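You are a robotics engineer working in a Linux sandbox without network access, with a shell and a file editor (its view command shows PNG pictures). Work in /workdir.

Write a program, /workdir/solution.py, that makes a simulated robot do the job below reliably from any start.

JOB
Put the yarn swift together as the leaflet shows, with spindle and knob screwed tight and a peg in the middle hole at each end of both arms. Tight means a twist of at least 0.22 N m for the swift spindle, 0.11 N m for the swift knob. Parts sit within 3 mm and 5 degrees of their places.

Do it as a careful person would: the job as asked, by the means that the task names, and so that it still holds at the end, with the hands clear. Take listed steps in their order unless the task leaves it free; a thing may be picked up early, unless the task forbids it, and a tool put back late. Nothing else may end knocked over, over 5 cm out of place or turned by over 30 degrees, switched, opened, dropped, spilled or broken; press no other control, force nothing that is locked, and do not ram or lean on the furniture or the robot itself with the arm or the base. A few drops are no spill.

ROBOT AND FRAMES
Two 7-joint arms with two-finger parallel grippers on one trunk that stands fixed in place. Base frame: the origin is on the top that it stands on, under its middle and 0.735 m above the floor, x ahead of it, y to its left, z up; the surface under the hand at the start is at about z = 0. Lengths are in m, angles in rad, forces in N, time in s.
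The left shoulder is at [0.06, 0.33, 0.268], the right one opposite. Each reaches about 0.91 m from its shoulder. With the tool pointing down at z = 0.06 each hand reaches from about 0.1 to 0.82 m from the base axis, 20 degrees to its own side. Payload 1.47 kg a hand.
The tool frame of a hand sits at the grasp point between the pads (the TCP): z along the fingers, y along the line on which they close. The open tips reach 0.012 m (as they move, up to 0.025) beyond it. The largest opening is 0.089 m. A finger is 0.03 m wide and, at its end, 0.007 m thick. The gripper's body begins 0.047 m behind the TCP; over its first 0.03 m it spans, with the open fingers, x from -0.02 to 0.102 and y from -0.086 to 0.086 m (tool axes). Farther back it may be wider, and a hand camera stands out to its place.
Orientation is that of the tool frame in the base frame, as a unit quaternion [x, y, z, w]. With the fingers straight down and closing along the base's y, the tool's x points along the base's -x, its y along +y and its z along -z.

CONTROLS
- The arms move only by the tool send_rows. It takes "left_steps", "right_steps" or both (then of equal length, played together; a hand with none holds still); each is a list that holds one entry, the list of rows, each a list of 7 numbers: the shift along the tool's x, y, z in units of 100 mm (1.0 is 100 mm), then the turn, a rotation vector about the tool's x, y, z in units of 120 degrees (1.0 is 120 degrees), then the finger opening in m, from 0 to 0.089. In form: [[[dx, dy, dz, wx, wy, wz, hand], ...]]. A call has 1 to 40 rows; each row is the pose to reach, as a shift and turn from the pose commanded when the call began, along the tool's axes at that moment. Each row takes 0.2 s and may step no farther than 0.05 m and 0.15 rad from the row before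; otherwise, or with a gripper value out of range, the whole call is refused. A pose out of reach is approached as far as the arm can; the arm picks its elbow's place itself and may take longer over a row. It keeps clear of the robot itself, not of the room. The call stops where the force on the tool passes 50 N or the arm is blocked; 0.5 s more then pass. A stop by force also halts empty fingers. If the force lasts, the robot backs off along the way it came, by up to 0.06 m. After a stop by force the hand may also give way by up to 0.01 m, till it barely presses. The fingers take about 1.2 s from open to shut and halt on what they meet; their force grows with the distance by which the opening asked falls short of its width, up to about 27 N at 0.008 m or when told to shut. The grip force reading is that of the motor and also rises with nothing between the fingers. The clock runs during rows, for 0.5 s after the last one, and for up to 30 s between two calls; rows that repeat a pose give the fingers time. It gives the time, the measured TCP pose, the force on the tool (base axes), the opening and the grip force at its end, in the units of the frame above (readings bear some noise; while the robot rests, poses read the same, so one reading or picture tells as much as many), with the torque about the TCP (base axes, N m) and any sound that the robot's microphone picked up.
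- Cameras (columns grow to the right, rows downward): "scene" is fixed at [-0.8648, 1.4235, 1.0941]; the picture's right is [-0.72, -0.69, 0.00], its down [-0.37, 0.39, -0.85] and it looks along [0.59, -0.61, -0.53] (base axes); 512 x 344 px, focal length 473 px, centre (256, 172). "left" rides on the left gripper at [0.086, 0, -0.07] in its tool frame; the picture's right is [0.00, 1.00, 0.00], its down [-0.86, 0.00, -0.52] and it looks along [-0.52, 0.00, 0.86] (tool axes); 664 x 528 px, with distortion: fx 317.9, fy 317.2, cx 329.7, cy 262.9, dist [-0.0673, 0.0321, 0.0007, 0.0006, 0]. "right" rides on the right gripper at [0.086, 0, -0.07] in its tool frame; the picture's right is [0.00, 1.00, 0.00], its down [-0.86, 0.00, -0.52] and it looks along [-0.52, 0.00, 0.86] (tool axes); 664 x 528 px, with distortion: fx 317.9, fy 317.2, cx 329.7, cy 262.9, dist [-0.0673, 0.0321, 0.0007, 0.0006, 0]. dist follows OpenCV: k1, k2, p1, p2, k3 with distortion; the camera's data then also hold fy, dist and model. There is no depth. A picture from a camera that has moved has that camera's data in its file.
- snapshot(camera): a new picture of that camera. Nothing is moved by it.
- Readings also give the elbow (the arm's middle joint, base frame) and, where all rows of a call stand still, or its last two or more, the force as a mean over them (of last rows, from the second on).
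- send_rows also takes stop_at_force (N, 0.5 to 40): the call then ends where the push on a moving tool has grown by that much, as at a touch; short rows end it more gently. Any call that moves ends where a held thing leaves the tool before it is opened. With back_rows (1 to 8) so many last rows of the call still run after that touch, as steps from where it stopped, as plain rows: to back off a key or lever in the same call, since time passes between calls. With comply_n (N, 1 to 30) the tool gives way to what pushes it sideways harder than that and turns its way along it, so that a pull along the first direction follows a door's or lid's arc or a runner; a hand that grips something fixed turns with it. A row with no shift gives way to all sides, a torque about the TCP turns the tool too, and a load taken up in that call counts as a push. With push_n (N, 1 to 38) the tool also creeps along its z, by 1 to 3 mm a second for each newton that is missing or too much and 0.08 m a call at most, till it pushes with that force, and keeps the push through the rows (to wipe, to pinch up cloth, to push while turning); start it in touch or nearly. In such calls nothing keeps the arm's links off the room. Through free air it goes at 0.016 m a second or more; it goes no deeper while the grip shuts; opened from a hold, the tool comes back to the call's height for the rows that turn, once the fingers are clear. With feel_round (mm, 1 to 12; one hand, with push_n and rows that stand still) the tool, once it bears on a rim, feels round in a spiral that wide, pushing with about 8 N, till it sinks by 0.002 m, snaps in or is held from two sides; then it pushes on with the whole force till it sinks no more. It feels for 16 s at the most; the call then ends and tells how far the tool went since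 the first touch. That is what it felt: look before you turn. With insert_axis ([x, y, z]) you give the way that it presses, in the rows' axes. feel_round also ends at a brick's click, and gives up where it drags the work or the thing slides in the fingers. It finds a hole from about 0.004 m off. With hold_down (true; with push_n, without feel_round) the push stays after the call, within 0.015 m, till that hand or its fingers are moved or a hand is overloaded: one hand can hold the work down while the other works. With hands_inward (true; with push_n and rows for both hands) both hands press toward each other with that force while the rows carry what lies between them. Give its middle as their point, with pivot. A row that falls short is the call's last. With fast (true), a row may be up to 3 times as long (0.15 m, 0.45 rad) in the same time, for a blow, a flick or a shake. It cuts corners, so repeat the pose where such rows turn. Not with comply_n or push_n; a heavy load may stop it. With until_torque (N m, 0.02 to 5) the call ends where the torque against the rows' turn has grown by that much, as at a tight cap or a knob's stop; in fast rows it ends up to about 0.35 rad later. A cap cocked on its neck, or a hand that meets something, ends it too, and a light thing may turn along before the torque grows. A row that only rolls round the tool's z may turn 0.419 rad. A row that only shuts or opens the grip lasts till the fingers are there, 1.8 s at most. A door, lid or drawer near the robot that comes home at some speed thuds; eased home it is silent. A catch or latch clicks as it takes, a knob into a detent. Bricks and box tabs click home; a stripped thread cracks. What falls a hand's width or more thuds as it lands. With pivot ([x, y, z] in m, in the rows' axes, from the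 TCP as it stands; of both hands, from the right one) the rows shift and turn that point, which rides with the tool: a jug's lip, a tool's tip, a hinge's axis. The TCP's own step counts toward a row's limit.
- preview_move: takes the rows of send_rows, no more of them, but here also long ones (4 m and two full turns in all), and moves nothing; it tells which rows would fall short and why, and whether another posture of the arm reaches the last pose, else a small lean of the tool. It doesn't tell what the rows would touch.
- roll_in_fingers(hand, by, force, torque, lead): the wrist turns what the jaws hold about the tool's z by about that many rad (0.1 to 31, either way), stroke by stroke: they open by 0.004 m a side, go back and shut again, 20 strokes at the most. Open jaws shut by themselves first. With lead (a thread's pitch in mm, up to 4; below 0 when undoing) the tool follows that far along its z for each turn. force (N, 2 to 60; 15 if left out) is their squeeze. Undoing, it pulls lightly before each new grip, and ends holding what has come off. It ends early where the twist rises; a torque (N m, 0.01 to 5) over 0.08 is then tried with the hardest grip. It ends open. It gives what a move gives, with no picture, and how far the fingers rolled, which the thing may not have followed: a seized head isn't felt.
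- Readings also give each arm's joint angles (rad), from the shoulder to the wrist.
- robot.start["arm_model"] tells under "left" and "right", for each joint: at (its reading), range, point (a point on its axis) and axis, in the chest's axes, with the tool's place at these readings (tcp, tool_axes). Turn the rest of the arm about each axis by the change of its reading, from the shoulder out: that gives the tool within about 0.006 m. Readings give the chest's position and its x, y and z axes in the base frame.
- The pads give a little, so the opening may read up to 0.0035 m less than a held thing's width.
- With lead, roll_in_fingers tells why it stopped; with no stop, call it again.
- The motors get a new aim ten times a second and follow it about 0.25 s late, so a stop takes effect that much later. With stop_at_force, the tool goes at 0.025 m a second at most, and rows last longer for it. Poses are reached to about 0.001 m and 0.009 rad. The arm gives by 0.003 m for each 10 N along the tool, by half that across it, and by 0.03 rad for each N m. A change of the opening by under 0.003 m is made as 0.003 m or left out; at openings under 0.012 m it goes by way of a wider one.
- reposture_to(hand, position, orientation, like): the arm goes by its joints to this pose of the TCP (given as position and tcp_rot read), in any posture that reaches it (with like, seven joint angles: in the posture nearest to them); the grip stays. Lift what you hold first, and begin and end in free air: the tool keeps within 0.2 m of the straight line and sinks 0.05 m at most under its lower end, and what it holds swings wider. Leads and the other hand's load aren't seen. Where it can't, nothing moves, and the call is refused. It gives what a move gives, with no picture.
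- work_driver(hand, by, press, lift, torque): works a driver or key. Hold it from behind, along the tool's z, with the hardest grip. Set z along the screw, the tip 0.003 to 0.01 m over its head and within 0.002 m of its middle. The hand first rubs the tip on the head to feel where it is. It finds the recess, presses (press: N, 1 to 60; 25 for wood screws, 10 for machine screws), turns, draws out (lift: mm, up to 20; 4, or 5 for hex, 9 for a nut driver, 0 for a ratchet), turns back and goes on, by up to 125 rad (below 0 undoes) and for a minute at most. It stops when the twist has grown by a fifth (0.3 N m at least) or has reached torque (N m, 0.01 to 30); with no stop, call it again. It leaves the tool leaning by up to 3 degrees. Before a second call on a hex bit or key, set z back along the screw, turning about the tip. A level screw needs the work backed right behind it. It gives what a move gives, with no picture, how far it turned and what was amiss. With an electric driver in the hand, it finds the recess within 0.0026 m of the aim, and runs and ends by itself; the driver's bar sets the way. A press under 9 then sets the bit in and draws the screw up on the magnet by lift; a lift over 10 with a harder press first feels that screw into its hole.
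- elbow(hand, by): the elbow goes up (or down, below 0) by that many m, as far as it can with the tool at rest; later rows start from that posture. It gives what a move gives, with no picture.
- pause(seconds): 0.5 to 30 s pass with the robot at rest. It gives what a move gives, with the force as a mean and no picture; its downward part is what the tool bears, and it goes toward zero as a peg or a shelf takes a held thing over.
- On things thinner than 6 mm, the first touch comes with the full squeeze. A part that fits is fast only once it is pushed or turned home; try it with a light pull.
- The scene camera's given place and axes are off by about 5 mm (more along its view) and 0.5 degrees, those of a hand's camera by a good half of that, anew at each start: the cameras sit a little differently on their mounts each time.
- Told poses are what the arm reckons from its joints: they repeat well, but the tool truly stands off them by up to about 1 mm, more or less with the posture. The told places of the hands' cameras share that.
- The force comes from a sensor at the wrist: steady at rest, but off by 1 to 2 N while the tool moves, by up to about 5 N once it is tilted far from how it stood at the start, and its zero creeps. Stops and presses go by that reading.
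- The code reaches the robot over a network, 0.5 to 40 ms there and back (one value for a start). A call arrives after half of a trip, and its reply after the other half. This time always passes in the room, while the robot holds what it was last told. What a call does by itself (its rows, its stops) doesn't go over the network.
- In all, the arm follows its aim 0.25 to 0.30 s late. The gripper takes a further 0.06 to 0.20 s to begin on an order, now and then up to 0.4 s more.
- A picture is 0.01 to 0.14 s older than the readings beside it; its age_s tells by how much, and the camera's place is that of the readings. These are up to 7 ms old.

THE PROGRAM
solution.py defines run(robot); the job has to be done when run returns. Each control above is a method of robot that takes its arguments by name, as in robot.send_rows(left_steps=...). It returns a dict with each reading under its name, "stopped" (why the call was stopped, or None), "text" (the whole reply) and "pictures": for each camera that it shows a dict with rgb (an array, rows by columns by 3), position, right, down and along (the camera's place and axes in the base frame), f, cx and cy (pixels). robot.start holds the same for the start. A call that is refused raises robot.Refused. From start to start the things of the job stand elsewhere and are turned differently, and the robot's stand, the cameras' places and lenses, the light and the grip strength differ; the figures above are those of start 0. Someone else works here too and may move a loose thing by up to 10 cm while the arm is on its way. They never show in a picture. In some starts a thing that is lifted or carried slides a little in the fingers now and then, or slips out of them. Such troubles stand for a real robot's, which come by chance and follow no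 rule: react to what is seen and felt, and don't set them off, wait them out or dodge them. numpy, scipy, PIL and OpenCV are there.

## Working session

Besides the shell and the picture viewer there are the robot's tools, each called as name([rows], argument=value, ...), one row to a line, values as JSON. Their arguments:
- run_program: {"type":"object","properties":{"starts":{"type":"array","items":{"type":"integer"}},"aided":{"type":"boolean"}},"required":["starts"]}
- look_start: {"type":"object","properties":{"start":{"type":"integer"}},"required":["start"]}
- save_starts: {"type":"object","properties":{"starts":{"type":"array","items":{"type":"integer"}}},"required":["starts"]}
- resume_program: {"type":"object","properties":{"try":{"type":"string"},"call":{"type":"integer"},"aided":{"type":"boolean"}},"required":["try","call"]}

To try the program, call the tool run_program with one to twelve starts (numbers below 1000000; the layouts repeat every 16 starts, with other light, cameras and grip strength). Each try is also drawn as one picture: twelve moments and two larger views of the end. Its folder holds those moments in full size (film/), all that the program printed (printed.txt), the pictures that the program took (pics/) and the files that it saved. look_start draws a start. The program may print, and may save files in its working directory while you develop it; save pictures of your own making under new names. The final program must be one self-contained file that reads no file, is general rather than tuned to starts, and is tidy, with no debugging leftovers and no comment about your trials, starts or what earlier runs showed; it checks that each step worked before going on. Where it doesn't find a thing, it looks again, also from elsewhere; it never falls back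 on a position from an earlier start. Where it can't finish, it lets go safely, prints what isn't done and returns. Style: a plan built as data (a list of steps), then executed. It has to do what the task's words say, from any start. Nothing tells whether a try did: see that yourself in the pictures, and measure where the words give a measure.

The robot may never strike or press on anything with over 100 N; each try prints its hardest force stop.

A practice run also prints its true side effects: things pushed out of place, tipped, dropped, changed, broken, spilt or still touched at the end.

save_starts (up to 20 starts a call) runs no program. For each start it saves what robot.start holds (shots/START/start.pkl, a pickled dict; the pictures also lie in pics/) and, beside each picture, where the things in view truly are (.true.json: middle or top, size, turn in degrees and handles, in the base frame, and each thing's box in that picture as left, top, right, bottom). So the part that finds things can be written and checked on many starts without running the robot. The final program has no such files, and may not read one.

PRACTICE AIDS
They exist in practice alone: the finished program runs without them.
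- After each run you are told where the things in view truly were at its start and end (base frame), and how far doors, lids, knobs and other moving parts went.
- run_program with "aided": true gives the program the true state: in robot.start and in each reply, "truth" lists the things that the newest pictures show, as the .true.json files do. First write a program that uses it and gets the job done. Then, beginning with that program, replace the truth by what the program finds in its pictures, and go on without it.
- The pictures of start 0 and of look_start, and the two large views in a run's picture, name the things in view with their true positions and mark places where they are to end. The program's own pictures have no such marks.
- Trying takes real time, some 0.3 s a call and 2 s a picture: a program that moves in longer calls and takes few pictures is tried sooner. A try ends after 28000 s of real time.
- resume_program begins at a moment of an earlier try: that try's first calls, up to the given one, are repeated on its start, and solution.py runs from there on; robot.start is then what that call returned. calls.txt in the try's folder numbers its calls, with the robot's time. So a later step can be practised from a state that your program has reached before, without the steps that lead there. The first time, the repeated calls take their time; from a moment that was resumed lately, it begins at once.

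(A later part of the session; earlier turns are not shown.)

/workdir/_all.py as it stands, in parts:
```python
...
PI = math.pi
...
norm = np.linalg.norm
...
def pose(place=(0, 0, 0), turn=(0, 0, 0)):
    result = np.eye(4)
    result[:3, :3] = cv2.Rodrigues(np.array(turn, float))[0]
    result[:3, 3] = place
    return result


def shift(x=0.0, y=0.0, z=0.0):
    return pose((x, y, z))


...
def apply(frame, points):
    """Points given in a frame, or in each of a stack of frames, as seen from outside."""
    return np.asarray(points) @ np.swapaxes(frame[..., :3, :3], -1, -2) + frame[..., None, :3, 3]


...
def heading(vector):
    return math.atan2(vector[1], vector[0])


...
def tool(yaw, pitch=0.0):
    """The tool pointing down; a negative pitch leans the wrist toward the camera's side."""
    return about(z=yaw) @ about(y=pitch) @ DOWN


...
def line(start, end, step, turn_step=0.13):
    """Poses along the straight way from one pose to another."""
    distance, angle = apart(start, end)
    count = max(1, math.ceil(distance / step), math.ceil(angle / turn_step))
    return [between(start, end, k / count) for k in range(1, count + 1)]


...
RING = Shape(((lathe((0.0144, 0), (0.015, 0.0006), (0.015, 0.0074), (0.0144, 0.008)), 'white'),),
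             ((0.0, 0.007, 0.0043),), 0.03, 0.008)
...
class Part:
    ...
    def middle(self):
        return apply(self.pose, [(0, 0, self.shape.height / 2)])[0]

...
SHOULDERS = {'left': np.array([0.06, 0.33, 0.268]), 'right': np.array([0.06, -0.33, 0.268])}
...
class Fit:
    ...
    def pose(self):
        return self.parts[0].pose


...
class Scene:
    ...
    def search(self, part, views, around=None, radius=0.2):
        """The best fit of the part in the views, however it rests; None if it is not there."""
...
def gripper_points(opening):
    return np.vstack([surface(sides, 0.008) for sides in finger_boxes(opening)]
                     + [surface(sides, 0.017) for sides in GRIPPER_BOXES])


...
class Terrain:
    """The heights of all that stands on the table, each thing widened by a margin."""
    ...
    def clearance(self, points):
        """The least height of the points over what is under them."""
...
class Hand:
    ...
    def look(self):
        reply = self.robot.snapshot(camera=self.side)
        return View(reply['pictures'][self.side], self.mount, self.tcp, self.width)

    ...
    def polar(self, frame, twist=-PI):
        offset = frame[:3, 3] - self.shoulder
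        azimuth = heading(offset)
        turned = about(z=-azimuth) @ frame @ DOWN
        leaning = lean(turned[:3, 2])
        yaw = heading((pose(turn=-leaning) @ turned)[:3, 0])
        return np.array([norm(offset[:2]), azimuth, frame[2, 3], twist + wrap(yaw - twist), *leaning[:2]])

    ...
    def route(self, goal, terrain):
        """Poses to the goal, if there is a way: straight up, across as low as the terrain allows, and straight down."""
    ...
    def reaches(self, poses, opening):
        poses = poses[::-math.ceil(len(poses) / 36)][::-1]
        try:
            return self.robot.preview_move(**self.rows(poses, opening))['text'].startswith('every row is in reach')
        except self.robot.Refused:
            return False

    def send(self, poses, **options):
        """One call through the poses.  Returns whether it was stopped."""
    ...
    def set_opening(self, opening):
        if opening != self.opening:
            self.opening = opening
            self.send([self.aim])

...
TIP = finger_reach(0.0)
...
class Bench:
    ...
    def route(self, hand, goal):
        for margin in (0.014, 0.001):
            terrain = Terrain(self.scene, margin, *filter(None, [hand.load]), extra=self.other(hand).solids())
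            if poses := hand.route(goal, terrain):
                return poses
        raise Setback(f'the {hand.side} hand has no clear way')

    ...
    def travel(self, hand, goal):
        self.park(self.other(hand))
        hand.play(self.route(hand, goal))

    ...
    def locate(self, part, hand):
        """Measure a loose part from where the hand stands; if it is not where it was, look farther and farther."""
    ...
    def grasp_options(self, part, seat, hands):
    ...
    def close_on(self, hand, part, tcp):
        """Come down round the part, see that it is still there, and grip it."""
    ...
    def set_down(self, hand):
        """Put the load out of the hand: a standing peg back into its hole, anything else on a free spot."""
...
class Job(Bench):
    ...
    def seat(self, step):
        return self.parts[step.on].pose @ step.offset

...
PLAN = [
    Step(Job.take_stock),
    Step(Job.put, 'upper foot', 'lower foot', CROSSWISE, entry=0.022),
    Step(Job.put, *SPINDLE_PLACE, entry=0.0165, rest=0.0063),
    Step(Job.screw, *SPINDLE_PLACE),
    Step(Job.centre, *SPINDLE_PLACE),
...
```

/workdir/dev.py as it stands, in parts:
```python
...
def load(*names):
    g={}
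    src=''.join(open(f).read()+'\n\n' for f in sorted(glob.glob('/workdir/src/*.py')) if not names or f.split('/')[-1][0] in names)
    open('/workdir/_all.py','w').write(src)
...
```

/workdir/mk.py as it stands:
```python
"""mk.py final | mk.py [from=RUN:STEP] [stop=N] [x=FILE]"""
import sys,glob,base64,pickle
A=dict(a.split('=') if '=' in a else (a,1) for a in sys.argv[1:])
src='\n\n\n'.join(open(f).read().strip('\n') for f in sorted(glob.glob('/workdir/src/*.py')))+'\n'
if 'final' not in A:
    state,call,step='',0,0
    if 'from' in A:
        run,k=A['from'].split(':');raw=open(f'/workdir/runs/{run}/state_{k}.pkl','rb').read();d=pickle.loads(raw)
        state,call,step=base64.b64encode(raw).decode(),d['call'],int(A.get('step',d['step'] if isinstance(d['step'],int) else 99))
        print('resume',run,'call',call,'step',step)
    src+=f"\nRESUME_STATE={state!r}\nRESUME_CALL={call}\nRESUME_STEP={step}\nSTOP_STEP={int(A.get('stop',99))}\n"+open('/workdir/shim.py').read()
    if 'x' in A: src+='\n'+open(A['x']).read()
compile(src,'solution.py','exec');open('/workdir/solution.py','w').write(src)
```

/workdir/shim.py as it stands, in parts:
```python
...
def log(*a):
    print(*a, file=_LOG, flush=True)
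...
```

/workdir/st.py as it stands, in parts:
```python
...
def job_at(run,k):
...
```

```bash
cd /workdir && cat > t30.py <<'E'
import pickle,re,numpy as np,sys
O=pickle.load(open(f'runs/{sys.argv[1]}/reach.pkl','rb'))
D={}
for o in O:
    t=o[5]
    if t.startswith('every'): c=' OK '
    elif t=='noroute': c=' nr '
    elif t.startswith('refused'): c=' rf '
    else:
        m=re.search(r'row (\d+): ([^;]*); short by ([\d.]+) m',t)
        k={'the arm would meet':'b','the arm is stretch':'s','joint':'j'}
        c=next((v for q,v in k.items() if m.group(2).startswith(q)),'?')
        c=('%s%2d%s'%(c,min(99,round(float(m.group(3))*1000)),'+' if 'another posture' in t else ' '))
    D[o[:2]+(round(o[4],2),round(o[3],2),round(o[2],2))]=c
ways=np.round(np.arange(-4,5)*np.pi/10,2)
for name in 'ABCD':
  for side in ('left','right'):
    for spin in (0,3.14,1.57,-1.57):
        rows=[(size,[D.get((name,side,spin,size,w),'  . ') for w in ways]) for size in (0.25,0.42,0.6,0.8,1.0,1.2)]
        rows=[r for r in rows if any(c.strip() not in ('.','nr') for c in r[1])]
        if rows:
            print(name,side,'spin',spin)
            for s,r in rows: print('   %.2f'%s,' '.join(r))
E
python t30.py 033_start47
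```

```text
A left spin 0
   0.25  nr   nr  b16  b 6  b26  b 7  b14   nr   nr 
   0.42  nr  b28  b14   OK   OK   OK  b12  b25   nr 
   0.60  nr  b25  b11   OK   OK   OK  b 8  b24   nr 
A left spin 3.14
   0.80  nr   nr  b 6   OK    .   OK  b 5+  nr   nr 
   1.00 b33  b18  b29+  OK    .   OK   OK  b16  b31 
   1.20 b17  b16   OK   OK    .   OK   OK  b13  b28 
A left spin 1.57
   0.42 b 7  b23   nr   nr   nr   nr   nr   nr   nr 
   0.60 b 8  b20  b25  b25  b22  b25  b25  b21   nr 
   0.80 b 9  b14  b 8  b 6  b 4  b 6  b 6  b12   nr 
   1.00 b 7  b10  b 8  b 8  b 8  b 8  b 8  b 8  b 8 
   1.20 b 5  b 4  b33   OK   OK   OK  b31  b 4  b 4 
A left spin -1.57
   0.42  nr   nr   nr   nr   nr   nr   nr  b23  b 8 
   0.60  nr  b20  b25  b25  b22  b25  b25  b21  b 9 
   0.80  nr  b17  b18  b18  b15  b17  b18  b12  b11 
   1.00 b 7  b10  b10  b 7  b 4  b 7  b10  b10  b 8 
   1.20 b35  b 4  b33   OK   OK   OK  b31  b 4  b 4 
A right spin 0
   0.25  nr   nr  b20  b10  s37  s70  s10   nr   nr 
   0.42  nr  b30  b17   OK  s22+ s 6    .    .    . 
   0.60  nr  b27  b14  s10+ s 5+   .    .    .    . 
A right spin 3.14
   0.60  nr   nr   nr   nr  s48    .    .    .    . 
   0.80  nr   nr  b 9   OK  s49    .    .    .    . 
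   1.00 b37  b21  b 6  s14+   .    .    .    .    . 
   1.20 b33  b19  b24  s17+   .    .    .    .    . 
A right spin 1.57
   0.42 b22  b32   nr   nr   nr   nr    .    .    . 
   0.60 b19  b27  b21  b23  s31    .    .    .    . 
   0.80 b14  b11  b14  b15  s14    .    .    .    . 
   1.00 b31  b32  b 3  s21    .    .    .    .    . 
   1.20 b30  b30  b30  s11    .    .    .    .    . 
A right spin -1.57
   0.60  nr  b29  b31    .  s12    .    .    .    . 
   0.80  nr  b17  b16    .  s68    .    .    .    . 
   1.00 b 4  b 4  b53    .    .    .    .    .    . 
   1.20 j35  b30  b30    .    .    .    .    .    . 
B left spin 0
   0.42   .   nr  b13  b17   OK  b46+ b31   nr    . 
   0.60  nr   nr  b 8  b13+  OK  b45+ b19   nr   nr 
B left spin 3.14
   0.80  nr   nr   nr  b50+   .  b44+  nr   nr   nr 
   1.00  nr   nr   nr   nr    .   OK  b13+ b28   nr 
   1.20  nr   nr   nr   nr    .   OK  b 9+ b24+  nr 
B left spin 1.57
   0.80 b34  b17   nr   nr  b24   nr   nr  b17   nr 
   1.00  nr   nr   nr   nr   nr  b 6  b16  b17  b17 
   1.20  nr   nr   nr   nr   nr  b 9  b13  b47  b 4 
B left spin -1.57
   0.80  nr  b99   nr   nr  b99   nr   nr  b23  b21 
   1.00  nr   nr   nr   nr   nr  b 7  b13  b17  b17 
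   1.20  nr   nr   nr   nr   nr  b39  b43  b47  b 4 
B right spin 0
   0.42   .   nr   nr  b 7    .  b 3  b22   nr    . 
   0.60  nr   nr  b51  b17+   .  b39+ b20   nr   nr 
B right spin 3.14
   0.80  nr   nr   nr  b60+ b66+ b13+  nr   nr   nr 
   1.00  nr  b62   nr   nr   nr   OK  b14+ b31   nr 
   1.20  nr  b 5   nr   nr   nr   OK  b11+ b31   nr 
B right spin 1.57
   0.80 b11  b76   nr   nr  b64   nr   nr  b25   nr 
   1.00 b42  b34   nr   nr   nr  b 6  b14  b17  b18 
   1.20 b23  b63   nr   nr   nr   OK  b 7  b48  b 4 
B right spin -1.57
   0.80  nr  b19   nr   nr  b67   nr   nr  b25  b24 
   1.00 b57  b48   nr   nr   nr  b12  b10  b12  b12 
   1.20 b48  b 4   nr   nr   nr   OK  b36  b53  b 4 
C left spin 0
   0.42   .   nr  b31  b17  j 5  j 8  b24   nr    . 
   0.60  nr   nr  b28  b13   OK  b 4+ b21   nr   nr 
C left spin 3.14
   0.80  nr   nr   nr  b 9+   .   OK   nr   nr   nr 
   1.00  nr   nr  b20+ b 6+   .   OK  b11+  nr   nr 
   1.20  nr  b11+ b 8+ b41+   .   OK  b 9+ b25+  nr 
C left spin 1.57
   0.80 b17  b24  b26   nr  b22  b25   nr  b 6   nr 
   1.00 b34  b18  b18  b16  b13  b16  b18  b18  b27 
   1.20 b13  b12  b 4  b23  b19  b 6  b10  b12  b13 
C left spin -1.57
   0.80  nr  b32  b36   nr  b33  b34   nr  b 6  b11 
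   1.00 b34  b31  b25  b24  b22  b24  b25  b18  b16 
   1.20 b17  b12  b13  b 7  b45  b 6  b10  b12  b13 
C right spin 0
   0.42   .   nr  s27  s28  s15    .    .    .    . 
   0.60  nr   nr  s26  s68    .    .    .    .    . 
C right spin 3.14
   0.80  nr   nr   nr  s61    .    .    .    .    . 
   1.00  nr   nr  b29    .    .    .    .    .    . 
   1.20  nr  b48  s57+   .    .    .    .    .    . 
C right spin 1.57
   0.80 b40  b49  b54   nr    .    .    .    .    . 
   1.00 b38  b46  s10    .    .    .    .    .    . 
   1.20 b22  b19  s58    .    .    .    .    .    . 
C right spin -1.57
   0.80  nr  b38  j10    .    .    .    .    .    . 
   1.00 b37  b27  j 9    .    .    .    .    .    . 
   1.20 b25  b20  j 8    .    .    .    .    .    . 
D left spin 0
   0.25   .    .    .   nr  j 7   nr    .    .    . 
   0.42   .   nr  b15   OK   OK  b 6+ b20   nr    . 
   0.60  nr   nr  b12   OK   OK  b 3+ b19   nr   nr 
D left spin 3.14
   0.80  nr   nr   nr   OK    .   OK   nr   nr   nr 
   1.00  nr  b19  b 6+  OK    .   OK  b13+ b27   nr 
   1.20  nr  b17+  OK   OK    .   OK  b 8+ b24+  nr 
D left spin 1.57
   0.60 b11  b19   nr   nr   nr   nr   nr   nr   nr 
   0.80 b 8  b12  b11  b11  b11  b13  b12  b11   nr 
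   1.00 b18  b18  b18  b21  b15  b 5  b 4  b 4  b22 
   1.20  OK   OK   OK   OK   OK   OK   OK   OK   OK 
D left spin -1.57
   0.60  nr   nr   nr   nr   nr   nr   nr  b14  b 6 
   0.80  nr  b12  b11  b11  b11  b13  b10  b10  b14 
   1.00 b 5  b 6  b18  b23  b15  b18  b15  b14   OK 
   1.20  OK   OK   OK   OK   OK   OK   OK   OK   OK 
```

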